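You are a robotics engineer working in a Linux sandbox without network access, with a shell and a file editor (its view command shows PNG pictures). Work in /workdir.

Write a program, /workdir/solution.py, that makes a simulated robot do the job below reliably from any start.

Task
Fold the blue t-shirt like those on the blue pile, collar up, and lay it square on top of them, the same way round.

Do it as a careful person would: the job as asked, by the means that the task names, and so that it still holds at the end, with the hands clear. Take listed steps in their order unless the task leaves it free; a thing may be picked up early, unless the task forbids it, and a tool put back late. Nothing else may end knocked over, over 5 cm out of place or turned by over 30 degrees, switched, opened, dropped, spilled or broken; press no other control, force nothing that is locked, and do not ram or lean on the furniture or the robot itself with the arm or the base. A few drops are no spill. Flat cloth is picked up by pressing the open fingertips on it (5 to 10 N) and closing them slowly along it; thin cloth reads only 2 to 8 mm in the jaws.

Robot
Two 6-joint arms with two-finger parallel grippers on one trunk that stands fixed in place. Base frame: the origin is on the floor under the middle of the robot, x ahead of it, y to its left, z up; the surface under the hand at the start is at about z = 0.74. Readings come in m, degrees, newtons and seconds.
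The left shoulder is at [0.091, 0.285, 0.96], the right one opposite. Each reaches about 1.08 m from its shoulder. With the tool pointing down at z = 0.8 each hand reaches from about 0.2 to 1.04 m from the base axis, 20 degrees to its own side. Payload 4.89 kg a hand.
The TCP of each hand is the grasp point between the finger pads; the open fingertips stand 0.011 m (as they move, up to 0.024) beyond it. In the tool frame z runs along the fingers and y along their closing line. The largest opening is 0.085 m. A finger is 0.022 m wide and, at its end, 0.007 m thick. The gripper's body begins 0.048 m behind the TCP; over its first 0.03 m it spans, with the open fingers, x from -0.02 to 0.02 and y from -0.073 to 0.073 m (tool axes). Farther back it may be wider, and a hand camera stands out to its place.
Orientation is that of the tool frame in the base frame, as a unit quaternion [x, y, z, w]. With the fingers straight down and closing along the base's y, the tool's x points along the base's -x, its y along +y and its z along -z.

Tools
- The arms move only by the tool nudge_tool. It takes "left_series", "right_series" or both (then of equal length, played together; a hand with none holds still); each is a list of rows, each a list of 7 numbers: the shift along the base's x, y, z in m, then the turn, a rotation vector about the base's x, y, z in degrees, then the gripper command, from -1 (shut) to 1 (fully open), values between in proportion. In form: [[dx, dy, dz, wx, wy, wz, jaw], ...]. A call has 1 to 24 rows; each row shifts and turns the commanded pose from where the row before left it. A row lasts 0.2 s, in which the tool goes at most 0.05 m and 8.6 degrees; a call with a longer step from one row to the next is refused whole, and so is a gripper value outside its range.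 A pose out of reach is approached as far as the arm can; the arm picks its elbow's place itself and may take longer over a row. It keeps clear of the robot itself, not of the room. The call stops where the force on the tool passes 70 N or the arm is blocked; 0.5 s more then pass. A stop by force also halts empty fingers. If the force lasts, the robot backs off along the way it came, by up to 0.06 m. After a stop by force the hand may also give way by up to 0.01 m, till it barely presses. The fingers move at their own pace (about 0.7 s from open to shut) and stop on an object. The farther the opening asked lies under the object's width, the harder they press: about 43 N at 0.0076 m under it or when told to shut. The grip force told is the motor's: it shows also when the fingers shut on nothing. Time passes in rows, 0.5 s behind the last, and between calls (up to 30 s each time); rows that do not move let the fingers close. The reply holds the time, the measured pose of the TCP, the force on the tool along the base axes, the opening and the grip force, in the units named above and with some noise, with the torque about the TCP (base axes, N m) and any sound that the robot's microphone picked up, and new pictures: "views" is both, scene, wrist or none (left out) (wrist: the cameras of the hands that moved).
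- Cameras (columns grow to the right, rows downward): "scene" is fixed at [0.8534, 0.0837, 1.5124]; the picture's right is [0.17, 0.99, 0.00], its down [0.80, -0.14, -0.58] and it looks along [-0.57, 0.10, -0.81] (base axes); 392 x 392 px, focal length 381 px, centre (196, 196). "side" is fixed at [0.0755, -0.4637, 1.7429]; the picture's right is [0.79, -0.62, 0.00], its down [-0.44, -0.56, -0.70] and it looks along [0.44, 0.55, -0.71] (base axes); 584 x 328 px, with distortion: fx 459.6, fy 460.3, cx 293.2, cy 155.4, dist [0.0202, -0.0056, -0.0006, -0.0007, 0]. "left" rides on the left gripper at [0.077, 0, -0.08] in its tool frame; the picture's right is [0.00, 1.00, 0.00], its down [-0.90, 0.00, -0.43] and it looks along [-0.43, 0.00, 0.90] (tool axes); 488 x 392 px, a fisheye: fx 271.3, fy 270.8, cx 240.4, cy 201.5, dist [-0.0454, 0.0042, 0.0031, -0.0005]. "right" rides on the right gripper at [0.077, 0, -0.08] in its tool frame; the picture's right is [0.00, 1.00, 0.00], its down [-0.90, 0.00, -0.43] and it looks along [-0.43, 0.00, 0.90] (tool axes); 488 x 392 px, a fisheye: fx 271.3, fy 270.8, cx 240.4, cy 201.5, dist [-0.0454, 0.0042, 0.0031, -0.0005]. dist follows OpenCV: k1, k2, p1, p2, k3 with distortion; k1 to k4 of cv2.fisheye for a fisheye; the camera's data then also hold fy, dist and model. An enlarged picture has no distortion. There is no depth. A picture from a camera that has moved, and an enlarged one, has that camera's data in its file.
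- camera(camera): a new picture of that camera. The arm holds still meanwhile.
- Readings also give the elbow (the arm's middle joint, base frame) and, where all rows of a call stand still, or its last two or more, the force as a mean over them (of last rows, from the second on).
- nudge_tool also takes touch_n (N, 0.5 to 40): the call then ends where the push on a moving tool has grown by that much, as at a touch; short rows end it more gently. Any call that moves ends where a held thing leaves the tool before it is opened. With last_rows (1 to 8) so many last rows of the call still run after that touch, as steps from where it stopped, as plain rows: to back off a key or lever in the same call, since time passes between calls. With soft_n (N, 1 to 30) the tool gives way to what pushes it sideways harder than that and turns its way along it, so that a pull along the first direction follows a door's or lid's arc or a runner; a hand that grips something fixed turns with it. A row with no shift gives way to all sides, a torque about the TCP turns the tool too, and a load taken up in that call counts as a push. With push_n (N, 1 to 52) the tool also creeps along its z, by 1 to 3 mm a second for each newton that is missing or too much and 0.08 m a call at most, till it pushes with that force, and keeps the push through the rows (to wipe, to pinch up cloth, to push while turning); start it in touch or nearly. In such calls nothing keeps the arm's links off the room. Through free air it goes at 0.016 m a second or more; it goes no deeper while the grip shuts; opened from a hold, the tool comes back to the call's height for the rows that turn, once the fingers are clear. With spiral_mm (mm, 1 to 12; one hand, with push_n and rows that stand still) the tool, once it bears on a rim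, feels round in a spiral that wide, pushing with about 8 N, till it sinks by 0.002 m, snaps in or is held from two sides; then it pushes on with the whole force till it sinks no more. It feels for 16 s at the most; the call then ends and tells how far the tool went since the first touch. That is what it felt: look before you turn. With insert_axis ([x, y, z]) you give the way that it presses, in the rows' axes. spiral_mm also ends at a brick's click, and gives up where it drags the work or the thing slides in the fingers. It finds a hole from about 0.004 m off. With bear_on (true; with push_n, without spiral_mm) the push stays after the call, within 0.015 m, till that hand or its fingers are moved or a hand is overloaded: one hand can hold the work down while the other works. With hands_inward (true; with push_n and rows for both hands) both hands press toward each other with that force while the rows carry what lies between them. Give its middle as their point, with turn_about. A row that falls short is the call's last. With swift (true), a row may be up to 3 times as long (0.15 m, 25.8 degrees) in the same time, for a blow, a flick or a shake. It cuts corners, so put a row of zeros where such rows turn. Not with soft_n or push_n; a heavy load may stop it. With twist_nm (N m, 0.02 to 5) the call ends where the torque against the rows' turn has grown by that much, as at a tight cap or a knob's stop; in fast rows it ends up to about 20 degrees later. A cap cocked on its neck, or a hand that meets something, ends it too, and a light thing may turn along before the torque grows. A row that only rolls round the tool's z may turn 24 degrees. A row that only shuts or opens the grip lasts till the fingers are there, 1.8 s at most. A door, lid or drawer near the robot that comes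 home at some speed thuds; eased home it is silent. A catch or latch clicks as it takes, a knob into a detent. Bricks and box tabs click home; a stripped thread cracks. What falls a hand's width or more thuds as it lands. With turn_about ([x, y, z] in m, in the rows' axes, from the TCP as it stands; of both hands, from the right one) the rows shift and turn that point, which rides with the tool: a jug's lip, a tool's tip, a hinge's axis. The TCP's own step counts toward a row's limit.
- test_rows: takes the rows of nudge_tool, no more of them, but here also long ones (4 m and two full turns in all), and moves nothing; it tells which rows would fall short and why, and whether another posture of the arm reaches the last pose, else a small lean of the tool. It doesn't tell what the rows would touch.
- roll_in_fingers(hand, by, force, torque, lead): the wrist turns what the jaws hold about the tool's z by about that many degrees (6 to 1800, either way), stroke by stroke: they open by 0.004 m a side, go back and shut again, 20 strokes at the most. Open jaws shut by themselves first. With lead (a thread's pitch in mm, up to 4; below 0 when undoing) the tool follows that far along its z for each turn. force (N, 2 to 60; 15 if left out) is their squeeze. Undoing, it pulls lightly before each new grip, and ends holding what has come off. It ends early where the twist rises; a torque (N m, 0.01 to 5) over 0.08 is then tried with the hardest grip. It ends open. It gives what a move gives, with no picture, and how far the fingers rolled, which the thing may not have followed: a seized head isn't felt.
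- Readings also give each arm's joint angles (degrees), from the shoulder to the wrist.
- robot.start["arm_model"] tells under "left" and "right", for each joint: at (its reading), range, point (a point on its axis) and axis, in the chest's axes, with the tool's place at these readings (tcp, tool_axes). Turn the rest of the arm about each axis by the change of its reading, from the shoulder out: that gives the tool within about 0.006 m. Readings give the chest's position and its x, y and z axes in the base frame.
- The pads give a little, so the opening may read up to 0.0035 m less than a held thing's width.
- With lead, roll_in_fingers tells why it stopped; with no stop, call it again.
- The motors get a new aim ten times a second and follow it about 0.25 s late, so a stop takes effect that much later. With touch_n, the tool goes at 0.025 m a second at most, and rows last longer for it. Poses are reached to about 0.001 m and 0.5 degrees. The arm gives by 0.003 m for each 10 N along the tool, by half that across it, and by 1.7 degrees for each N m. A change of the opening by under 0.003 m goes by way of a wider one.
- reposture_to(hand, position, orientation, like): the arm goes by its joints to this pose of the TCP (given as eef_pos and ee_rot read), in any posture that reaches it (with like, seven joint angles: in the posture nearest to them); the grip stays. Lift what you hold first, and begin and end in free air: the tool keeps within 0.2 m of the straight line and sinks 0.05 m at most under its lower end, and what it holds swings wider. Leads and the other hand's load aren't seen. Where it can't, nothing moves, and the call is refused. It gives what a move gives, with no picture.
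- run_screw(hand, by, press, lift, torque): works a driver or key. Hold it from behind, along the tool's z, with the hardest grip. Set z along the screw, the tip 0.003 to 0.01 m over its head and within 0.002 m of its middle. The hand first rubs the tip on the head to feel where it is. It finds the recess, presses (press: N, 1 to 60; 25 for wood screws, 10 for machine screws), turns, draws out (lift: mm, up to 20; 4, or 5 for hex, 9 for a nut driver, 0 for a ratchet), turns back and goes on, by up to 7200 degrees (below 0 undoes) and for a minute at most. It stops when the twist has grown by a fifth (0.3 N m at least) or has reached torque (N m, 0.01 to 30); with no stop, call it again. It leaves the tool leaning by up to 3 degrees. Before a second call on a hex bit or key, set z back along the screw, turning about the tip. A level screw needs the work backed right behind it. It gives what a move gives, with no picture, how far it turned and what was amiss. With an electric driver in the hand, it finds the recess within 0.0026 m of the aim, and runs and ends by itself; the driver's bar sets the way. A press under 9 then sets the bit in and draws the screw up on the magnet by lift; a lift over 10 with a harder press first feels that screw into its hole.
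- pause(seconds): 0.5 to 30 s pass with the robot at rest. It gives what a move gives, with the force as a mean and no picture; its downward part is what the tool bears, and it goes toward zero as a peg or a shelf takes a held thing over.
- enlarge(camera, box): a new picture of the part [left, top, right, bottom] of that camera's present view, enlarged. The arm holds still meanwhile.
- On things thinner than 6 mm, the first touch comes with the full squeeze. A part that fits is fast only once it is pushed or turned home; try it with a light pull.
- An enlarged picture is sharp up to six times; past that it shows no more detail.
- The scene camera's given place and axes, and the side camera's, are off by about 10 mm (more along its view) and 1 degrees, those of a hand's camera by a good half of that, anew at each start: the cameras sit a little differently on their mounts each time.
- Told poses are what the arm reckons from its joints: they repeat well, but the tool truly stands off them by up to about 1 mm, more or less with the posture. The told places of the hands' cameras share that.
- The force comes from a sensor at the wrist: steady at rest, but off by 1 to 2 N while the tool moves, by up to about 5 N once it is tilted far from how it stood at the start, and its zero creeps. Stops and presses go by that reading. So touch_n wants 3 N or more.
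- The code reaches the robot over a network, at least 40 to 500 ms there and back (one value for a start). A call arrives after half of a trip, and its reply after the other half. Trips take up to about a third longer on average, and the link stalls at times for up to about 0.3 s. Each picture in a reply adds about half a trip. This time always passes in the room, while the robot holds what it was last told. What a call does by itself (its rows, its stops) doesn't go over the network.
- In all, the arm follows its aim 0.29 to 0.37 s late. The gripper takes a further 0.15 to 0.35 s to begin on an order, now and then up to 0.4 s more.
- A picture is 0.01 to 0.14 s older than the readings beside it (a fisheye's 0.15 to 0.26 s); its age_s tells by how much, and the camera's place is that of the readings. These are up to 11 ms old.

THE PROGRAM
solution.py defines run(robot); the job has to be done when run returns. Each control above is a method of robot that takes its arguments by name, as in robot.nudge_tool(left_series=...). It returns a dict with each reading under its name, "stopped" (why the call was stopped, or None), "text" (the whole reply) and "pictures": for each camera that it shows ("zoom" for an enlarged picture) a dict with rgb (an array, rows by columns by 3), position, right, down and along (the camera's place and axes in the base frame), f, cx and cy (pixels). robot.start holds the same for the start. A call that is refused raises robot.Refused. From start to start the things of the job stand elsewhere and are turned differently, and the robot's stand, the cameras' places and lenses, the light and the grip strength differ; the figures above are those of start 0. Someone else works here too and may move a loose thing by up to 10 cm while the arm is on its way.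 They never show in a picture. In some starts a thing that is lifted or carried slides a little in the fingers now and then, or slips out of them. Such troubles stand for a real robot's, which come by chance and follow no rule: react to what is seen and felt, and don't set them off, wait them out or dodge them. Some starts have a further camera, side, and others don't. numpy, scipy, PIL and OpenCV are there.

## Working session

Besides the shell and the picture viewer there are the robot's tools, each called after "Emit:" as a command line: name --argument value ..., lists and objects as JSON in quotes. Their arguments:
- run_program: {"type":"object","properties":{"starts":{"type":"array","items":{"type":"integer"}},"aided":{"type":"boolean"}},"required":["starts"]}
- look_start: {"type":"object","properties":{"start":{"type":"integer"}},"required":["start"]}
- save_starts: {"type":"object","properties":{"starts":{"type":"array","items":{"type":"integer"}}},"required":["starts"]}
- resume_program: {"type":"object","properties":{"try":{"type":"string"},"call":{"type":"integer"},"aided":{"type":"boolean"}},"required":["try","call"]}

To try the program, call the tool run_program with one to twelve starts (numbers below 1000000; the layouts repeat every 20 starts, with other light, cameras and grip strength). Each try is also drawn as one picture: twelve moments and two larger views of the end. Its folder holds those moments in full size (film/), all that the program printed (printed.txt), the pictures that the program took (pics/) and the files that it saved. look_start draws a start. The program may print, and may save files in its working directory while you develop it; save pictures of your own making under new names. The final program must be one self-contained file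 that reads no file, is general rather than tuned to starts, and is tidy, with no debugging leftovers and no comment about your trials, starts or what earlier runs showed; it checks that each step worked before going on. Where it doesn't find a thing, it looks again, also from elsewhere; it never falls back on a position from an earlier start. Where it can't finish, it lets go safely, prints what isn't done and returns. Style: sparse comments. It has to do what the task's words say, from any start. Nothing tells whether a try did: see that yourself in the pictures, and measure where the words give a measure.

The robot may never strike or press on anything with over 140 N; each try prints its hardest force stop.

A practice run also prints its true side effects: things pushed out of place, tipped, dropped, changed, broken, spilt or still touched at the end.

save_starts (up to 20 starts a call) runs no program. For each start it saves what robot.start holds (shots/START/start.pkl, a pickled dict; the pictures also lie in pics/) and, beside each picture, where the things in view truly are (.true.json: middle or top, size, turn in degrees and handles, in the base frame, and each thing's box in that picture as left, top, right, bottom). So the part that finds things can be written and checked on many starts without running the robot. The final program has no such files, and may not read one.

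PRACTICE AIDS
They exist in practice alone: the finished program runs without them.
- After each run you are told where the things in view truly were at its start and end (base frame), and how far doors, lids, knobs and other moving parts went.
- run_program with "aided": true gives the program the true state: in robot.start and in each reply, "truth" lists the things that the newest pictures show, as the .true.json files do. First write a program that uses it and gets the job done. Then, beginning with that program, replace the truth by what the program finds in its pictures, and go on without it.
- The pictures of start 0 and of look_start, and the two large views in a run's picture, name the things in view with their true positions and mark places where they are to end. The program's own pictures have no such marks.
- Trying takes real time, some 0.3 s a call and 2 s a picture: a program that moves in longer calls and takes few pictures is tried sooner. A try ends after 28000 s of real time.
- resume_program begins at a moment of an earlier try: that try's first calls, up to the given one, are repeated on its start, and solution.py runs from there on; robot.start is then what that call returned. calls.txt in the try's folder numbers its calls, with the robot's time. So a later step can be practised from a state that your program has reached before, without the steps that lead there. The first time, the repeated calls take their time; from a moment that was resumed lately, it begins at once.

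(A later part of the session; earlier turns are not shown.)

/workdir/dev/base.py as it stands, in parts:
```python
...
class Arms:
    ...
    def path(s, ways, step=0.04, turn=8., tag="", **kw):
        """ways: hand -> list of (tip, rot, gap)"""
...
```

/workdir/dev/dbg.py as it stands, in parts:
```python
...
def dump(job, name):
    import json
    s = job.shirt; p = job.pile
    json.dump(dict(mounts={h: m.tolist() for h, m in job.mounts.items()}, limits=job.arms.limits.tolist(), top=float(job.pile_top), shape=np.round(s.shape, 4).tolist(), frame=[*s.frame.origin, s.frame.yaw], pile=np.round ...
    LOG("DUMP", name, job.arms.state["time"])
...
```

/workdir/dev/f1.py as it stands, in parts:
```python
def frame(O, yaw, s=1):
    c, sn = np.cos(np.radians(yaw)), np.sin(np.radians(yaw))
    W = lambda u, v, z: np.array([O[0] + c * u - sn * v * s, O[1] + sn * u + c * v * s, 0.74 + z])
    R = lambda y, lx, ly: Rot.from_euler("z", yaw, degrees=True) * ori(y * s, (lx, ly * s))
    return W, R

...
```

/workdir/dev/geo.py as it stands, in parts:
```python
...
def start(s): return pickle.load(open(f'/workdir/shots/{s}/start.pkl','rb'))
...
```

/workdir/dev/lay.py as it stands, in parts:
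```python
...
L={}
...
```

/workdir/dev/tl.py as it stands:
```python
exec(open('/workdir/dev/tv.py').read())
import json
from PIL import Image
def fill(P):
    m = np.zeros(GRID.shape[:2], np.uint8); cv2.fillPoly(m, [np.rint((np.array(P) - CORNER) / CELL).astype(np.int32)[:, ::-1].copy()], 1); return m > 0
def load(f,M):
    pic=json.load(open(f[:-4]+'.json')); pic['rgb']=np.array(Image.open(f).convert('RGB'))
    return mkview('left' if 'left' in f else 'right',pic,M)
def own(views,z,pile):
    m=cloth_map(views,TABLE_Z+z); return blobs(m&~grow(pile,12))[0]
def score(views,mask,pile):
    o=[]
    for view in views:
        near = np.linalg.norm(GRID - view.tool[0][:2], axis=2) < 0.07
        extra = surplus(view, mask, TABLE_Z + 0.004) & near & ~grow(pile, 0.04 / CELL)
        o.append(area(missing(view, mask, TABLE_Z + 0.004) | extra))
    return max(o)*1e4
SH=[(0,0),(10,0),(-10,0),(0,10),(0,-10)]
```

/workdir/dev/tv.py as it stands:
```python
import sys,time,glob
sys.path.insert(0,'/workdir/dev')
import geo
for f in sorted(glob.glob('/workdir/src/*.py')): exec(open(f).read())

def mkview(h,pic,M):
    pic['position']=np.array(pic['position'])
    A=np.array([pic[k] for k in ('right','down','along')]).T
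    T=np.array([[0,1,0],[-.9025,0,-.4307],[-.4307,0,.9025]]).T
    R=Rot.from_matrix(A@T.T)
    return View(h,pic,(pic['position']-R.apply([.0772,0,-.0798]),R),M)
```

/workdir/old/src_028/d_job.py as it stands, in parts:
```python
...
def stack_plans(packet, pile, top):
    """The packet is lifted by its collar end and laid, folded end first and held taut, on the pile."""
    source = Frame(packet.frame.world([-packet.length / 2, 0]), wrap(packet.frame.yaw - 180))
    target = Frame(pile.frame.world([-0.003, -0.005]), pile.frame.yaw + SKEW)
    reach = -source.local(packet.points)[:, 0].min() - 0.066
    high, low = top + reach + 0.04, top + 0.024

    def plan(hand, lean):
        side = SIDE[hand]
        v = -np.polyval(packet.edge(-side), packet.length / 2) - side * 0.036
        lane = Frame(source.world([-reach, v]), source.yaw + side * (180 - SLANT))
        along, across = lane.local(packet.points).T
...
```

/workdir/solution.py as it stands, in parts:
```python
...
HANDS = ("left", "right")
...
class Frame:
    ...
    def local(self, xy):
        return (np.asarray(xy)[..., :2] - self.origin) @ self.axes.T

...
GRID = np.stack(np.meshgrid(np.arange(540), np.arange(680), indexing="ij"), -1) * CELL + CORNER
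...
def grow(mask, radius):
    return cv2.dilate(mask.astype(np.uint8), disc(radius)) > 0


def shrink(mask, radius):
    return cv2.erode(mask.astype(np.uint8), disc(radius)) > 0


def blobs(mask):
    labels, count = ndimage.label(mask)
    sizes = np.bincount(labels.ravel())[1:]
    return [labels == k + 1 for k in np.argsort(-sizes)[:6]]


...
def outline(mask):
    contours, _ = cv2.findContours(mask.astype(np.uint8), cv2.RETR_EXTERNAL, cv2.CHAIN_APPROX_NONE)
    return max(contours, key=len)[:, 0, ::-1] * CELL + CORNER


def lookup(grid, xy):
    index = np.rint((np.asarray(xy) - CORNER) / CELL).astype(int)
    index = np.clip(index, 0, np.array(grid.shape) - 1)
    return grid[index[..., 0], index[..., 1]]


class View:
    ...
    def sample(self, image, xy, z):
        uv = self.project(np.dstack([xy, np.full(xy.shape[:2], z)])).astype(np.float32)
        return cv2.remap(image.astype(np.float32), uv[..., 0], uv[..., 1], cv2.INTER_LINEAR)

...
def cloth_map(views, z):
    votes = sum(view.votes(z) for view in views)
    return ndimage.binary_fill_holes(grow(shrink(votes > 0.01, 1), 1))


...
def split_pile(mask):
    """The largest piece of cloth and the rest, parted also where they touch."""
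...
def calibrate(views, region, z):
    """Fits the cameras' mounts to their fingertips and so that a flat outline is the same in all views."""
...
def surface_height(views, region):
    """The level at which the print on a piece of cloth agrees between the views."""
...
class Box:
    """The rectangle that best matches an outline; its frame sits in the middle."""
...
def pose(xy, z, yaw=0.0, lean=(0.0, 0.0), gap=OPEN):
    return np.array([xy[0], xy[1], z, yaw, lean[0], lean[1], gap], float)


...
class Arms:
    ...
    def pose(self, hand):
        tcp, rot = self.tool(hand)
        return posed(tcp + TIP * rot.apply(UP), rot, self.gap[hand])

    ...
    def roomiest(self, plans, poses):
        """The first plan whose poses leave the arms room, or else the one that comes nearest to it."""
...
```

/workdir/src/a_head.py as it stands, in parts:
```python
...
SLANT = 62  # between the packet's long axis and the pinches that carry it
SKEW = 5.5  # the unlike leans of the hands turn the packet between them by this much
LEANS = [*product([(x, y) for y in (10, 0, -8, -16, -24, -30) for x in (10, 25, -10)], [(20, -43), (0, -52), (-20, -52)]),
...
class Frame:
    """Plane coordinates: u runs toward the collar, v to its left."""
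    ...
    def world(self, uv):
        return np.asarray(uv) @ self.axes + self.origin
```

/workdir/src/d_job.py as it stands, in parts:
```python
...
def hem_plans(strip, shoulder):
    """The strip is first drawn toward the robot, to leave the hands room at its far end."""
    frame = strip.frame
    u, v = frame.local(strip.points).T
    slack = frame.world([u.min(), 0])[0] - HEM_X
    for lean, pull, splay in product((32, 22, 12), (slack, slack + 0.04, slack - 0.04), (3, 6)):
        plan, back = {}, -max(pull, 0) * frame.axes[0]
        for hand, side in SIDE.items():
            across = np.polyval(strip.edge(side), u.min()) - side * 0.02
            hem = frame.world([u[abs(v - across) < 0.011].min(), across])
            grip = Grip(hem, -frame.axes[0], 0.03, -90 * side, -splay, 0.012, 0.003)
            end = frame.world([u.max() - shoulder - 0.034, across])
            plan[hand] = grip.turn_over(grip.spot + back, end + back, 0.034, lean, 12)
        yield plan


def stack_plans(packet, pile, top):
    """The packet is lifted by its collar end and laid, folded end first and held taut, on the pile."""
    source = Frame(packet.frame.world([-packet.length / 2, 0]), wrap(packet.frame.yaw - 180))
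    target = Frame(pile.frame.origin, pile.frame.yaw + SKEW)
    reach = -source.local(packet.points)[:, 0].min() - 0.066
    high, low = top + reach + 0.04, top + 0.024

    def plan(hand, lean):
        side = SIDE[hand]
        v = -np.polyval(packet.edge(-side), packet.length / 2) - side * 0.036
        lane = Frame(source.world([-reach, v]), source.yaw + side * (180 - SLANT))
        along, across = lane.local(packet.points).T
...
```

View /workdir/my/p.png

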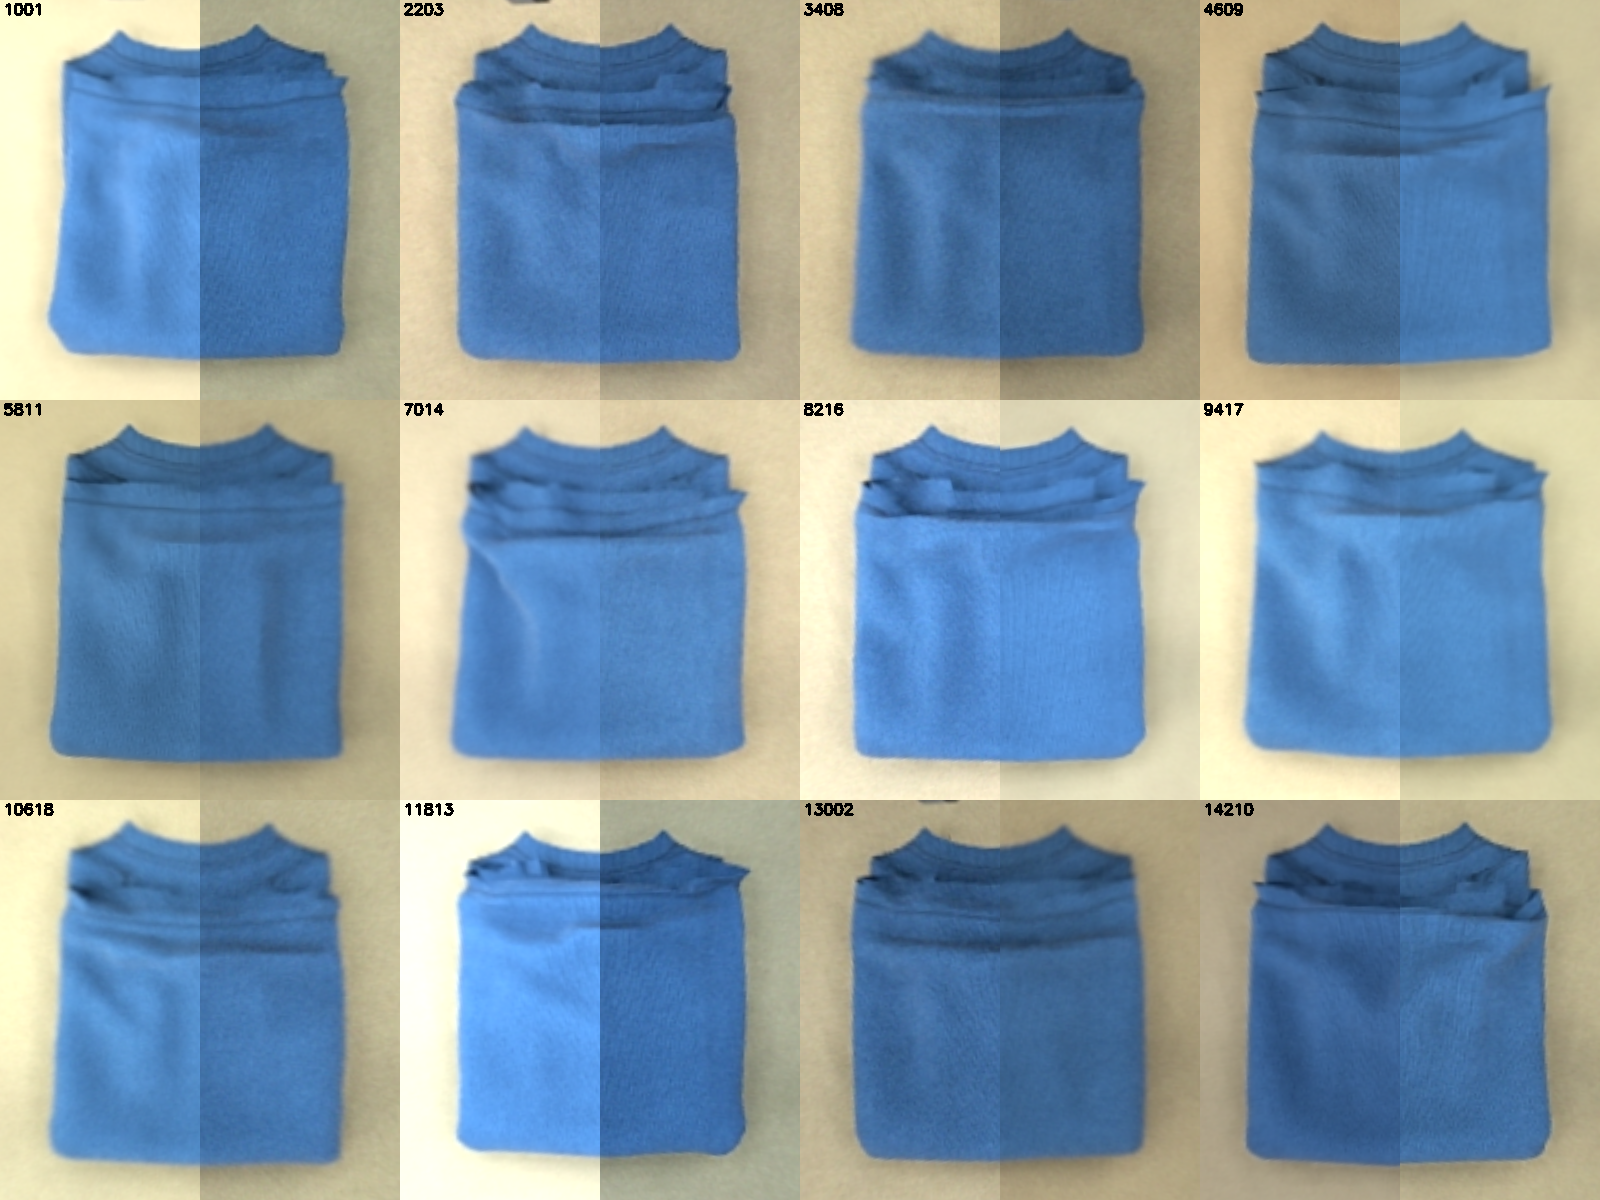

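```bash
cd /workdir; python3 - <<'E'
def sub(f,a,b):
    s=open(f).read(); assert s.count(a)==1,(f,a); open(f,'w').write(s.replace(a,b))
d='src/d_job.py'
sub(d,'Frame(pile.frame.origin, pile.frame.yaw + SKEW)','Frame(pile.frame.world([-0.003, -0.005]), pile.frame.yaw + SKEW)')
sub(d,'shoulder - 0.034, across])','shoulder - 0.034, across - 0.005])')
sub('src/a_head.py','SKEW = 5.5','SKEW = 6.5')
E
cat src/*.py > solution.py; python3 -m py_compile solution.py; python3 dev/t7.py 2>&1 | tail -20
```

```text
0.314 0 [[10.0, 0.0], [20.0, -43.0]] 7 -8 46 [51. 18. 25.] 133 104
0.375 1 [[25.0, -8.0], [20.0, -43.0]] 11 -8 39 [62. 49. 25.] 152 91
0.197 2 [[10.0, -30.0], [20.0, -43.0]] 7 -8 9 [26. 21. 14.] 109 51
0.354 3 [[10.0, -16.0], [20.0, -43.0]] 11 -8 15 [82. 80. 25.] 54 83
0.253 4 [[10.0, -16.0], [20.0, -43.0]] 11 -8 10 [37. 19. 14.] 39 77
0.255 5 [[10.0, -16.0], [20.0, -43.0]] 11 -8 27 [36. 19. 15.] 79 85
0.287 6 [[10.0, -16.0], [20.0, -43.0]] 11 -8 17 [53. 43. 25.] 134 66
0.252 7 [[10.0, -16.0], [20.0, -43.0]] 11 -8 6 [17. 21.  8.] 64 64
0.267 8 [[25.0, -8.0], [20.0, -43.0]] 7 -8 23 [25. 25. 18.] 134 82
0.321 9 [[-10.0, -16.0], [20.0, -43.0]] 10 -8 8 [86. 71. 25.] 107 62
0.186 10 [[10.0, -16.0], [20.0, -43.0]] 2 -8 12 [21. 22. 13.] 117 61
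0.285 11 [[10.0, -24.0], [20.0, -43.0]] 11 -8 4 [40. 44. 25.] 111 58
0.379 12 [[10.0, -8.0], [0.0, -52.0]] 7 -8 27 [66. 53. 25.] 81 87
0.247 13 [[10.0, -24.0], [20.0, -43.0]] 11 -8 11 [14. 12.  0.] 52 58
0.304 14 [[10.0, 0.0], [20.0, -43.0]] 8 -8 42 [68. 56. 25.] 135 100
0.242 15 [[40.0, -24.0], [38.0, -36.0]] 11 -8 81 [46. 25. 25.] 171 116
0.246 16 [[10.0, -24.0], [20.0, -43.0]] 5 -8 2 [25. 14.  5.] 68 42
0.193 17 [[10.0, -16.0], [20.0, -43.0]] 11 -8 10 [22. 28. 15.] 24 81
0.328 18 [[10.0, -8.0], [20.0, -43.0]] 11 -8 32 [81. 77. 25.] 153 85
0.338 19 [[10.0, 0.0], [20.0, -43.0]] 7 -8 46 [71. 40. 25.] 130 102
```

Emit:
run_program --starts '[15400,16604,17805,19006,21207,22412,23615,24819,26021,27229,28430,29636]'

```text
start 15400: the program ran to its end; ended at 193 s after 85 calls; force stops 0; side effects: none; picture: runs/032_start15400/film.png
truly, at the start (base frame, m): blue t-shirt middle [0.548, 0.139, 0.742], its own corners (two of the hem, then the upper outer ends) [[0.314, -0.024, 0.742], [0.319, 0.309, 0.742], [0.666, 0.39, 0.743], [0.659, -0.115, 0.743]], the middle of its top edge [0.751, 0.136, 0.742], 100% lying open; folded blue t-shirt middle [0.497, 0.495, 0.771], turned -88.0 degrees; folded blue t-shirt middle [0.507, 0.5, 0.75], turned -91.0 degrees; white order tray middle [0.5, -0.285, 0.76], turned -90.0 degrees
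truly, at the end (base frame, m): blue t-shirt middle [0.488, 0.484, 0.793], its own corners (two of the hem, then the upper outer ends) [[0.569, 0.507, 0.791], [0.579, 0.45, 0.791], [0.518, 0.532, 0.791], [0.516, 0.434, 0.795]], the middle of its top edge [0.598, 0.496, 0.783], 27% lying open; white order tray middle [0.5, -0.285, 0.76], turned -90.0 degrees; folded blue t-shirt middle [0.498, 0.495, 0.771], turned -88.0 degrees; folded blue t-shirt middle [0.507, 0.5, 0.75], turned -91.0 degrees
The shirt lies folded on the pile.

start 16604: the program ran to its end; ended at 226 s after 94 calls; force stops 0; side effects: none; picture: runs/032_start16604/film.png
truly, at the start (base frame, m): blue t-shirt middle [0.501, 0.02, 0.742], its own corners (two of the hem, then the upper outer ends) [[0.289, -0.171, 0.742], [0.253, 0.16, 0.742], [0.588, 0.283, 0.743], [0.642, -0.219, 0.743]], the middle of its top edge [0.703, 0.042, 0.742], 100% lying open; folded blue t-shirt middle [0.484, 0.4, 0.771], turned -79.0 degrees; folded blue t-shirt middle [0.494, 0.412, 0.75], turned -81.0 degrees; white order tray middle [0.4, -0.385, 0.76], turned -90.0 degrees
truly, at the end (base frame, m): blue t-shirt middle [0.475, 0.398, 0.793], its own corners (two of the hem, then the upper outer ends) [[0.554, 0.447, 0.792], [0.578, 0.373, 0.791], [0.494, 0.445, 0.791], [0.495, 0.352, 0.795]], the middle of its top edge [0.582, 0.421, 0.783], 27% lying open; folded blue t-shirt middle [0.484, 0.4, 0.771], turned -79.0 degrees; folded blue t-shirt middle [0.494, 0.412, 0.75], turned -81.0 degrees; white order tray middle [0.4, -0.385, 0.76], turned -90.0 degrees
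The shirt lies folded on the pile.

start 17805: the program ran to its end; ended at 172 s after 88 calls; force stops 0; side effects: none; picture: runs/032_start17805/film.png
truly, at the start (base frame, m): blue t-shirt middle [0.501, 0.064, 0.742], its own corners (two of the hem, then the upper outer ends) [[0.287, -0.124, 0.742], [0.255, 0.207, 0.742], [0.591, 0.326, 0.743], [0.64, -0.177, 0.743]], the middle of its top edge [0.703, 0.083, 0.742], 100% lying open; folded blue t-shirt middle [0.442, 0.458, 0.771], turned -75.0 degrees; folded blue t-shirt middle [0.452, 0.47, 0.75], turned -78.0 degrees; white order tray middle [0.4, -0.335, 0.76], turned -90.0 degrees
truly, at the end (base frame, m): blue t-shirt middle [0.428, 0.455, 0.793], its own corners (two of the hem, then the upper outer ends) [[0.505, 0.512, 0.792], [0.528, 0.416, 0.791], [0.446, 0.495, 0.786], [0.444, 0.417, 0.797]], the middle of its top edge [0.516, 0.48, 0.787], 28% lying open; folded blue t-shirt middle [0.442, 0.459, 0.771], turned -75.0 degrees; white order tray middle [0.4, -0.335, 0.76], turned -90.0 degrees; folded blue t-shirt middle [0.451, 0.471, 0.75], turned -77.0 degrees
The shirt lies folded on the pile.

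start 19006: the program ran to its end; ended at 186 s after 88 calls; force stops 0; side effects: none; picture: runs/032_start19006/film.png
truly, at the start (base frame, m): blue t-shirt middle [0.527, 0.03, 0.742], its own corners (two of the hem, then the upper outer ends) [[0.305, -0.148, 0.742], [0.287, 0.184, 0.742], [0.628, 0.289, 0.743], [0.654, -0.215, 0.742]], the middle of its top edge [0.73, 0.041, 0.742], 100% lying open; folded blue t-shirt middle [0.398, 0.418, 0.771], turned -98.0 degrees; white order tray middle [0.45, -0.385, 0.76], turned -90.0 degrees; folded blue t-shirt middle [0.408, 0.415, 0.75], turned -100.0 degrees
truly, at the end (base frame, m): blue t-shirt middle [0.384, 0.416, 0.794], its own corners (two of the hem, then the upper outer ends) [[0.479, 0.455, 0.791], [0.47, 0.367, 0.793], [0.399, 0.453, 0.789], [0.404, 0.371, 0.798]], the middle of its top edge [0.494, 0.413, 0.783], 27% lying open; folded blue t-shirt middle [0.398, 0.419, 0.771], turned -98.0 degrees; folded blue t-shirt middle [0.408, 0.415, 0.75], turned -100.0 degrees; white order tray middle [0.45, -0.385, 0.76], turned -90.0 degrees
The shirt lies folded on the pile.

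start 21207: the program ran to its end; ended at 174 s after 89 calls; force stops 0; side effects: none; picture: runs/032_start21207/film.png
truly, at the start (base frame, m): blue t-shirt middle [0.49, 0.013, 0.742], its own corners (two of the hem, then the upper outer ends) [[0.252, -0.144, 0.742], [0.265, 0.188, 0.742], [0.615, 0.261, 0.743], [0.594, -0.243, 0.742]], the middle of its top edge [0.693, 0.005, 0.742], 100% lying open; folded blue t-shirt middle [0.537, 0.415, 0.771], turned -105.0 degrees; folded blue t-shirt middle [0.547, 0.416, 0.75], turned -108.0 degrees; white order tray middle [0.45, -0.385, 0.76], turned -90.0 degrees
truly, at the end (base frame, m): blue t-shirt middle [0.529, 0.417, 0.794], its own corners (two of the hem, then the upper outer ends) [[0.631, 0.438, 0.786], [0.613, 0.361, 0.794], [0.559, 0.446, 0.787], [0.525, 0.378, 0.798]], the middle of its top edge [0.639, 0.394, 0.783], 28% lying open; folded blue t-shirt middle [0.538, 0.417, 0.771], turned -105.0 degrees; folded blue t-shirt middle [0.547, 0.417, 0.75], turned -108.0 degrees; white order tray middle [0.45, -0.385, 0.76], turned -90.0 degrees
The shirt lies folded on the pile.

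start 22412: the program ran to its end; ended at 216 s after 100 calls; force stops 0; side effects: none; picture: runs/032_start22412/film.png
truly, at the start (base frame, m): blue t-shirt middle [0.619, 0.129, 0.742], its own corners (two of the hem, then the upper outer ends) [[0.396, -0.049, 0.742], [0.379, 0.284, 0.742], [0.721, 0.387, 0.743], [0.747, -0.117, 0.743]], the middle of its top edge [0.822, 0.14, 0.742], 100% lying open; folded blue t-shirt middle [0.617, 0.508, 0.771], turned -102.0 degrees; folded blue t-shirt middle [0.627, 0.506, 0.75], turned -105.0 degrees; white order tray middle [0.55, -0.285, 0.76], turned -90.0 degrees
truly, at the end (base frame, m): blue t-shirt middle [0.608, 0.519, 0.794], its own corners (two of the hem, then the upper outer ends) [[0.692, 0.536, 0.785], [0.684, 0.453, 0.793], [0.623, 0.538, 0.786], [0.602, 0.49, 0.791]], the middle of its top edge [0.713, 0.495, 0.783], 29% lying open; white order tray middle [0.55, -0.285, 0.76], turned -90.0 degrees; folded blue t-shirt middle [0.618, 0.509, 0.771], turned -102.0 degrees; folded blue t-shirt middle [0.628, 0.507, 0.75], turned -104.0 degrees
The shirt lies folded on the pile.

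start 23615: the program ran to its end; ended at 196 s after 100 calls; force stops 0; side effects: none; picture: runs/032_start23615/film.png
truly, at the start (base frame, m): blue t-shirt middle [0.476, 0.111, 0.742], its own corners (two of the hem, then the upper outer ends) [[0.247, -0.059, 0.742], [0.242, 0.274, 0.742], [0.587, 0.365, 0.743], [0.595, -0.139, 0.743]], the middle of its top edge [0.679, 0.114, 0.742], 100% lying open; white order tray middle [0.4, -0.285, 0.76], turned -90.0 degrees; folded blue t-shirt middle [0.344, 0.5, 0.771], turned -88.0 degrees; folded blue t-shirt middle [0.355, 0.505, 0.75], turned -90.0 degrees
truly, at the end (base frame, m): blue t-shirt middle [0.325, 0.493, 0.793], its own corners (two of the hem, then the upper outer ends) [[0.406, 0.551, 0.791], [0.425, 0.465, 0.79], [0.343, 0.535, 0.786], [0.317, 0.466, 0.791]], the middle of its top edge [0.439, 0.507, 0.783], 29% lying open; white order tray middle [0.4, -0.285, 0.76], turned -90.0 degrees; folded blue t-shirt middle [0.345, 0.499, 0.771], turned -88.0 degrees; folded blue t-shirt middle [0.355, 0.504, 0.75], turned -91.0 degrees
The shirt lies folded on the pile.

start 24819: the program ran to its end; ended at 232 s after 102 calls; force stops 0; side effects: none; picture: runs/032_start24819/film.png
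truly, at the start (base frame, m): blue t-shirt middle [0.576, 0.128, 0.742], its own corners (two of the hem, then the upper outer ends) [[0.351, -0.047, 0.742], [0.338, 0.286, 0.742], [0.681, 0.385, 0.743], [0.701, -0.12, 0.743]], the middle of its top edge [0.779, 0.136, 0.742], 100% lying open; folded blue t-shirt middle [0.508, 0.496, 0.771], turned -95.0 degrees; white order tray middle [0.5, -0.285, 0.76], turned -90.0 degrees; folded blue t-shirt middle [0.518, 0.495, 0.75], turned -97.0 degrees
truly, at the end (base frame, m): blue t-shirt middle [0.485, 0.498, 0.793], its own corners (two of the hem, then the upper outer ends) [[0.57, 0.523, 0.792], [0.563, 0.446, 0.79], [0.528, 0.532, 0.79], [0.496, 0.453, 0.802]], the middle of its top edge [0.598, 0.491, 0.783], 28% lying open; white order tray middle [0.5, -0.285, 0.76], turned -90.0 degrees; folded blue t-shirt middle [0.508, 0.496, 0.771], turned -95.0 degrees; folded blue t-shirt middle [0.518, 0.495, 0.75], turned -97.0 degrees
The shirt lies folded on the pile.

start 26021: the program ran to its end; ended at 180 s after 91 calls; force stops 0; side effects: none; picture: runs/032_start26021/film.png
truly, at the start (base frame, m): blue t-shirt middle [0.607, 0.122, 0.742], its own corners (two of the hem, then the upper outer ends) [[0.376, -0.046, 0.742], [0.375, 0.287, 0.742], [0.721, 0.375, 0.743], [0.723, -0.13, 0.743]], the middle of its top edge [0.81, 0.123, 0.742], 100% lying open; folded blue t-shirt middle [0.454, 0.545, 0.771], turned -88.0 degrees; folded blue t-shirt middle [0.464, 0.55, 0.75], turned -91.0 degrees; white order tray middle [0.5, -0.285, 0.76], turned -90.0 degrees
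truly, at the end (base frame, m): blue t-shirt middle [0.445, 0.548, 0.794], its own corners (two of the hem, then the upper outer ends) [[0.521, 0.57, 0.79], [0.539, 0.49, 0.791], [0.477, 0.587, 0.792], [0.443, 0.505, 0.793]], the middle of its top edge [0.55, 0.542, 0.788], 27% lying open; white order tray middle [0.5, -0.285, 0.76], turned -90.0 degrees; folded blue t-shirt middle [0.454, 0.543, 0.771], turned -88.0 degrees; folded blue t-shirt middle [0.464, 0.548, 0.75], turned -91.0 degrees
The shirt lies folded on the pile.

start 27229: the program ran to its end; ended at 184 s after 89 calls; force stops 0; side effects: none; picture: runs/032_start27229/film.png
truly, at the start (base frame, m): blue t-shirt middle [0.562, 0.011, 0.742], its own corners (two of the hem, then the upper outer ends) [[0.341, -0.169, 0.742], [0.321, 0.163, 0.742], [0.661, 0.27, 0.743], [0.693, -0.233, 0.743]], the middle of its top edge [0.764, 0.024, 0.742], 100% lying open; folded blue t-shirt middle [0.471, 0.42, 0.771], turned -86.0 degrees; white order tray middle [0.45, -0.385, 0.76], turned -90.0 degrees; folded blue t-shirt middle [0.483, 0.426, 0.75], turned -88.0 degrees
truly, at the end (base frame, m): blue t-shirt middle [0.463, 0.413, 0.792], its own corners (two of the hem, then the upper outer ends) [[0.54, 0.47, 0.79], [0.559, 0.383, 0.791], [0.488, 0.456, 0.787], [0.482, 0.368, 0.795]], the middle of its top edge [0.575, 0.425, 0.783], 29% lying open; folded blue t-shirt middle [0.471, 0.421, 0.771], turned -86.0 degrees; folded blue t-shirt middle [0.483, 0.428, 0.75], turned -88.0 degrees; white order tray middle [0.45, -0.385, 0.76], turned -90.0 degrees
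The shirt lies folded on the pile.

start 28430: the program ran to its end; ended at 202 s after 98 calls; force stops 0; side effects: none; picture: runs/032_start28430/film.png
truly, at the start (base frame, m): blue t-shirt middle [0.42, 0.02, 0.742], its own corners (two of the hem, then the upper outer ends) [[0.186, -0.143, 0.742], [0.191, 0.19, 0.742], [0.539, 0.27, 0.743], [0.531, -0.234, 0.743]], the middle of its top edge [0.623, 0.017, 0.742], 100% lying open; folded blue t-shirt middle [0.377, 0.427, 0.771], turned -83.0 degrees; white order tray middle [0.4, -0.385, 0.76], turned -90.0 degrees; folded blue t-shirt middle [0.389, 0.436, 0.75], turned -86.0 degrees
truly, at the end (base frame, m): blue t-shirt middle [0.364, 0.424, 0.794], its own corners (two of the hem, then the upper outer ends) [[0.448, 0.485, 0.79], [0.46, 0.395, 0.793], [0.368, 0.455, 0.786], [0.359, 0.397, 0.791]], the middle of its top edge [0.473, 0.44, 0.783], 28% lying open; folded blue t-shirt middle [0.377, 0.426, 0.771], turned -83.0 degrees; folded blue t-shirt middle [0.389, 0.436, 0.75], turned -86.0 degrees; white order tray middle [0.4, -0.385, 0.76], turned -90.0 degrees
The shirt lies folded on the pile.

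start 29636: the program ran to its end; ended at 180 s after 92 calls; force stops 0; side effects: none; picture: runs/032_start29636/film.png
truly, at the start (base frame, m): blue t-shirt middle [0.49, 0.008, 0.742], its own corners (two of the hem, then the upper outer ends) [[0.272, -0.175, 0.742], [0.246, 0.157, 0.742], [0.585, 0.269, 0.743], [0.624, -0.234, 0.743]], the middle of its top edge [0.692, 0.024, 0.742], 100% lying open; white order tray middle [0.45, -0.385, 0.76], turned -90.0 degrees; folded blue t-shirt middle [0.512, 0.444, 0.771], turned -89.0 degrees; folded blue t-shirt middle [0.522, 0.447, 0.75], turned -92.0 degrees
truly, at the end (base frame, m): blue t-shirt middle [0.506, 0.438, 0.793], its own corners (two of the hem, then the upper outer ends) [[0.603, 0.468, 0.796], [0.608, 0.404, 0.791], [0.533, 0.486, 0.791], [0.52, 0.389, 0.795]], the middle of its top edge [0.608, 0.443, 0.788], 26% lying open; folded blue t-shirt middle [0.512, 0.444, 0.771], turned -89.0 degrees; folded blue t-shirt middle [0.522, 0.447, 0.75], turned -92.0 degrees; white order tray middle [0.45, -0.385, 0.76], turned -90.0 degrees
The shirt lies folded on the pile.
```

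```bash
cd /workdir; cp -r src old/src_032; cp solution.py old/solution_032.py; python3 dev/meas.py 032
```

```text
 15400 before u -111.. 108 v  -89..  93 c -4,  2 L 212 W 178 yaw  0.5 | after u -113.. 115 v -108..  88 c -3, -9 L 216 W 188 yaw -0.1
 16604 before u -112.. 106 v  -89..  95 c -5,  2 L 212 W 178 yaw  1.0 | after u -109.. 115 v  -99.. 102 c -2,  1 L 214 W 194 yaw -2.2
 17805 before u -113.. 106 v  -89..  94 c -6,  2 L 211 W 178 yaw  0.9 | after u -119.. 107 v -103.. 102 c-10,  1 L 217 W 195 yaw -2.1
 19006 before u -111.. 108 v  -90..  93 c -4,  1 L 211 W 176 yaw  0.7 | after u -120.. 113 v -104.. 102 c -5, -5 L 214 W 193 yaw  4.8
 21207 before u -110.. 108 v  -90..  93 c -3,  1 L 210 W 177 yaw  0.1 | after u -114.. 117 v -102.. 103 c -0, -1 L 212 W 195 yaw  3.5
 22412 before u -112.. 107 v  -91..  93 c -4,  1 L 211 W 178 yaw  0.6 | after u -112.. 114 v  -94.. 110 c -3,  8 L 217 W 196 yaw -1.3
 23615 before u -114.. 109 v  -89..  96 c -5,  2 L 212 W 178 yaw  1.3 | after u -128.. 109 v -113.. 100 c-11, -5 L 217 W 198 yaw  7.0
 24819 before u -113.. 106 v  -89..  94 c -6,  1 L 211 W 178 yaw  1.1 | after u -130.. 105 v -100..  99 c-17,  0 L 222 W 191 yaw -1.3
 26021 before u -112.. 107 v  -88..  94 c -4,  4 L 213 W 178 yaw  1.4 | after u -107.. 108 v -103.. 110 c -4,  4 L 209 W 196 yaw -5.7
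 27229 before u -112.. 107 v  -90..  93 c -4,  1 L 212 W 178 yaw  0.8 | after u -113.. 120 v -108.. 103 c -1, -4 L 216 W 200 yaw  4.3
 28430 before u -113.. 107 v  -89..  95 c -5,  2 L 212 W 177 yaw  1.3 | after u -118.. 110 v -101.. 101 c -6, -1 L 213 W 195 yaw  1.1
 29636 before u -112.. 107 v  -89..  93 c -6,  2 L 212 W 176 yaw  2.4 | after u -108.. 115 v -105..  92 c -2, -4 L 213 W 189 yaw -2.0
  mean before u -112.. 107 v  -89..  94 c -5,  2 L 212 W 178 yaw  1.0 | after u -116.. 112 v -103.. 101 c -5, -1 L 215 W 194 yaw  0.5
   std before u    1..   1 v    1..   1 c  1,  1 L   1 W   1 yaw  0.5 | after u    7..   4 v    5..   6 c  5,  4 L   3 W   3 yaw  3.5
```

View /workdir/my/m.png

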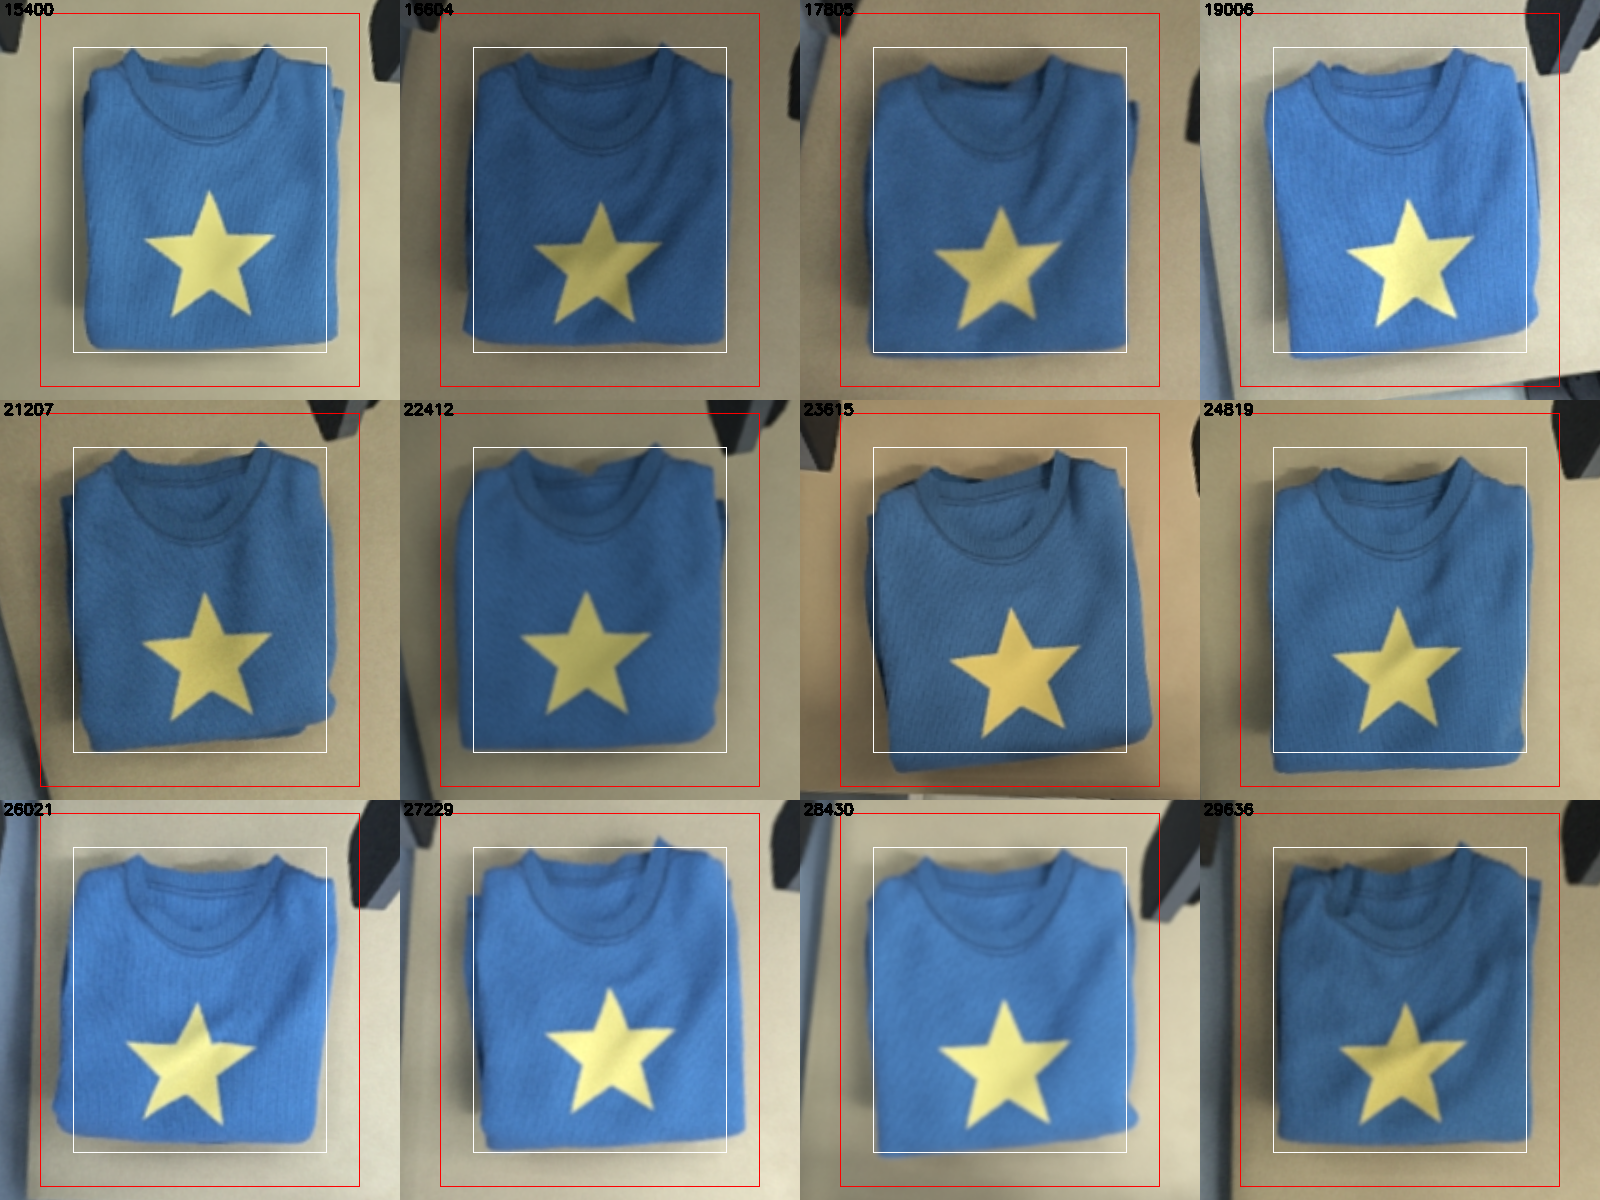

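```bash
cd /workdir; cat > dev/reg.py <<'E'
exec(open('/workdir/dev/tl.py').read())
import re,sys,pickle
sys.path.insert(0,'/workdir/dev')
from lay import L
class R0: start={}
rows=[]
for run,(ou,ov,sk) in {'028':(-3,-5,5.5),'031':(0,0,5.5),'032':(-3,-5,6.5)}.items():
  for d in sorted(glob.glob(f'/workdir/runs/{run}*')):
    n=int(re.search(r'start(\d+)',d)[1]); l=L[n%20]; F=Frame(l['pile'],l['pyaw'])
    M={h:np.zeros(6) for h in HANDS}
    fs=[f for f in sorted(glob.glob(d+'/pics/*.png')) if '/000_' not in f and 'zoom' not in f]
    views=[load(f,M) for f in fs[:6]]
    s,p=split_pile(cloth_map(views,.742)); calibrate(views,grow(s,15)&~grow(p,20),.742)
    lf=[f for f in fs[6:] if 'left' in f]
    st=[]
    for f,z in ((lf[0],.778),(lf[-1],.800)):
        v=load(f,M); y=blobs((v.sample(v.yellow,GRID,z)>.5)&grow(p,10))[0]; q=F.local(GRID[y]); c=q.mean(0); w=(q-c)@[1,1j]
        st.append([*c*1000,np.degrees(np.angle((w**5).sum()))/5])
    m=cloth_map([v],.79); core=[c for c in blobs(shrink(m,20)) if lookup(c,F.origin)][0]; m=blobs(m&grow(core,32))[0]
    uv=F.local(outline(m)); on=(uv[:,0]<0)&(abs(uv[:,1])<.07); nose=np.polyfit(uv[on,1],uv[on,0],1); b=Box(m,F.yaw)
    pk=[f for f in fs if abs(json.load(open(f[:-4]+'.json'))['position'][2]-1.0937)<.003]
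    packet=Box(own([load(f,M) for f in pk[-2:]],.012,p),180)
    v0=load(lf[0],M); m0=cloth_map([v0],.772); core=[c for c in blobs(shrink(m0,20)) if lookup(c,F.origin)][0]; pile=Box(blobs(m0&grow(core,29))[0],F.yaw)
    G={}; exec(open(d+'/solution.py').read().split('\nimport time, pickle')[0],G)
    A=G['Arms'](R0); A.limits=G['table_limits'](views); top=surface_height(views,grow(p,15))+.008
    plan=A.roomiest(G['stack_plans'](packet,pile,top),lambda plan:{h:[g.pose(.12),g.pose(0)]+a[::2]+b+c[-2:] for h,(g,a,b,c) in plan.items()})
    r=dict(run=run,n=n,pyaw=l['pyaw'],px=l['pile'][0],py=l['pile'][1],ll=plan['left'][2][-1][4:6],rl=plan['right'][2][-1][4:6],su=st[1][0]-st[0][0]-ou,sv=st[1][1]-st[0][1]-ov,sy=st[1][2]-st[0][2]-sk,ny=-np.degrees(nose[0])-sk,by=b.frame.yaw-F.yaw-sk,L=packet.length*1000,W=packet.width*1000,kyaw=packet.frame.yaw,top=top*1000,ky=packet.frame.origin[1])
    rows.append(r)
pickle.dump(rows,open('/workdir/my/reg.pkl','wb'))
for r in sorted(rows,key=lambda r:r['pyaw']): print(r['run'],'%2d'%(r['n']%20),'y%3d'%r['pyaw'],r['ll'].round(),r['rl'].round(),*['%s %5.1f'%(k,r[k]) for k in 'su sv sy ny by L W kyaw top'.split()])
E
python3 dev/reg.py
```

```text
031 18 y-17 [10. -8.] [ 20. -43.] su   5.7 sv  -2.0 sy  -6.8 ny  -3.2 by  -7.2 L 232.1 W 181.5 kyaw 179.8 top 782.0
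028  7 y-15 [ 10. -16.] [ 20. -43.] su  -1.5 sv  -4.5 sy  -1.2 ny  -0.9 by  -2.5 L 226.5 W 184.7 kyaw 182.6 top 782.0
032  7 y-15 [ 10. -16.] [ 20. -43.] su   7.0 sv  -4.1 sy  -2.2 ny  -1.6 by  -3.0 L 224.2 W 182.4 kyaw 188.6 top 782.0
028 12 y-12 [10. -8.] [  0. -52.] su   5.2 sv -10.5 sy  -7.2 ny  -3.6 by  -6.1 L 227.9 W 187.1 kyaw 179.9 top 782.0
032 12 y-12 [25. -8.] [  0. -52.] su  11.2 sv  13.1 sy  -6.2 ny  -4.0 by  -7.8 L 231.8 W 184.6 kyaw 180.8 top 780.0
028  6 y -8 [ 10. -16.] [ 20. -43.] su   0.2 sv   4.7 sy  -4.1 ny  -3.2 by  -6.5 L 227.1 W 180.6 kyaw 179.0 top 786.0
032  6 y -8 [ 10. -16.] [ 20. -43.] su   4.2 sv  -6.1 sy  -2.2 ny   0.3 by  -1.7 L 228.3 W 180.4 kyaw 180.3 top 782.0
031  8 y -6 [ 10. -16.] [ 20. -43.] su   4.3 sv  -0.1 sy  -4.7 ny  -4.5 by  -7.8 L 223.0 W 181.7 kyaw 182.0 top 782.0
028 19 y -5 [10.  0.] [ 20. -43.] su   5.5 sv   1.9 sy  -7.2 ny  -2.9 by  -5.6 L 233.9 W 179.0 kyaw 179.8 top 784.0
032 19 y -5 [10.  0.] [ 20. -43.] su   1.6 sv   3.4 sy  -5.2 ny  -4.9 by  -7.8 L 231.3 W 180.5 kyaw 179.6 top 784.0
028 16 y  1 [ 10. -24.] [ 20. -43.] su   2.2 sv  -3.5 sy  -6.9 ny  -3.9 by  -7.9 L 222.0 W 183.2 kyaw 180.8 top 784.0
031 16 y  1 [ 10. -30.] [ 20. -43.] su   7.7 sv  10.6 sy  -9.2 ny  -6.2 by -10.0 L 226.4 W 179.3 kyaw 180.4 top 784.0
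032 16 y  1 [ 10. -30.] [ 20. -43.] su   4.1 sv  -0.7 sy  -6.8 ny  -5.8 by  -8.5 L 221.1 W 181.7 kyaw 180.1 top 784.0
028  0 y  2 [10.  0.] [ 20. -43.] su   8.4 sv   2.4 sy  -4.6 ny  -3.1 by  -5.6 L 230.4 W 175.1 kyaw 180.5 top 784.0
028 15 y  2 [ 40. -24.] [ 38. -36.] su   6.0 sv   5.7 sy  -4.9 ny  -4.4 by  -7.8 L 230.3 W 182.3 kyaw 179.7 top 784.0
031  1 y  2 [-10. -30.] [ 20. -43.] su   4.9 sv  10.1 sy  -6.0 ny  -5.6 by  -8.7 L 223.1 W 186.1 kyaw 178.8 top 784.0
032  0 y  2 [10.  0.] [ 20. -43.] su   9.1 sv  -6.4 sy  -5.7 ny  -4.9 by  -6.6 L 231.7 W 181.4 kyaw 179.6 top 782.0
032 15 y  2 [ 40. -24.] [ 38. -36.] su  -1.3 sv -11.5 sy  -1.3 ny  -0.0 by   0.5 L 228.8 W 191.6 kyaw 181.3 top 784.0
032  1 y  2 [ 10. -30.] [ 20. -43.] su   4.6 sv   7.0 sy -11.2 ny  -7.3 by -12.2 L 227.2 W 182.2 kyaw 179.3 top 786.0
031  9 y  4 [ 10. -24.] [ 20. -43.] su   6.5 sv  11.8 sy  -4.6 ny  -5.3 by  -9.6 L 233.2 W 185.0 kyaw 179.3 top 782.0
032  9 y  4 [-10. -16.] [ 20. -43.] su  13.0 sv  -6.4 sy  -5.5 ny  -3.7 by  -2.2 L 233.2 W 189.6 kyaw 180.8 top 782.0
028  2 y  6 [ 10. -30.] [ 20. -43.] su   2.2 sv   4.5 sy  -7.5 ny  -1.5 by  -7.3 L 227.5 W 186.8 kyaw 180.9 top 784.0
031  2 y  6 [ 10. -30.] [ 20. -43.] su   9.3 sv   7.7 sy  -7.5 ny  -5.7 by -10.3 L 226.3 W 183.6 kyaw 181.4 top 786.0
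028 10 y  7 [ 10. -24.] [ 20. -43.] su   9.6 sv   1.6 sy -11.4 ny  -9.5 by -13.1 L 228.0 W 185.1 kyaw 180.0 top 784.0
031 10 y  7 [ 10. -24.] [ 20. -43.] su   5.4 sv  15.8 sy  -8.0 ny  -3.8 by  -8.4 L 230.7 W 185.8 kyaw 180.4 top 784.0
032 10 y  7 [ 10. -24.] [ 20. -43.] su   4.0 sv  -3.6 sy  -4.4 ny  -1.0 by  -5.4 L 228.2 W 182.7 kyaw 181.5 top 784.0
031  3 y  8 [ 10. -16.] [  0. -52.] su  16.8 sv  -4.6 sy  -8.8 ny  -5.2 by  -8.6 L 229.3 W 178.4 kyaw 180.5 top 784.0
031 14 y  8 [10. -8.] [ 20. -43.] su  10.1 sv   9.5 sy  -5.8 ny  -5.9 by  -9.4 L 228.6 W 179.3 kyaw 180.5 top 784.0
028  4 y 11 [ 10. -16.] [ 20. -43.] su   8.2 sv   6.7 sy  -5.2 ny  -4.7 by  -8.0 L 232.8 W 183.2 kyaw 180.8 top 782.0
031 11 y 11 [ 10. -30.] [ 20. -43.] su  13.9 sv   3.6 sy  -5.1 ny  -5.1 by  -6.9 L 228.0 W 186.3 kyaw 180.2 top 784.0
032  4 y 11 [ 10. -16.] [ 20. -43.] su   4.6 sv   3.2 sy  -8.6 ny  -6.0 by  -8.7 L 226.3 W 181.1 kyaw 170.0 top 784.0
028 13 y 12 [ 10. -24.] [ 20. -43.] su  -2.9 sv  -4.3 sy  -2.8 ny  -2.8 by  -5.4 L 221.7 W 184.1 kyaw 178.9 top 782.0
031 13 y 12 [ 10. -24.] [ 20. -43.] su   7.4 sv   0.6 sy  -6.6 ny  -5.1 by -10.7 L 219.5 W 180.4 kyaw 180.0 top 784.0
028  5 y 15 [ 10. -16.] [ 20. -43.] su   3.7 sv  10.8 sy  -5.9 ny  -5.6 by  -6.0 L 230.0 W 181.7 kyaw 179.9 top 782.0
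032  5 y 15 [ 10. -16.] [ 20. -43.] su   2.7 sv   3.2 sy  -5.6 ny  -3.9 by  -8.6 L 230.7 W 183.9 kyaw 179.2 top 786.0
031 17 y 20 [ 10. -16.] [ 20. -43.] su   2.7 sv   2.7 sy  -4.7 ny  -5.2 by  -6.6 L 219.9 W 188.4 kyaw 179.1 top 780.0
```

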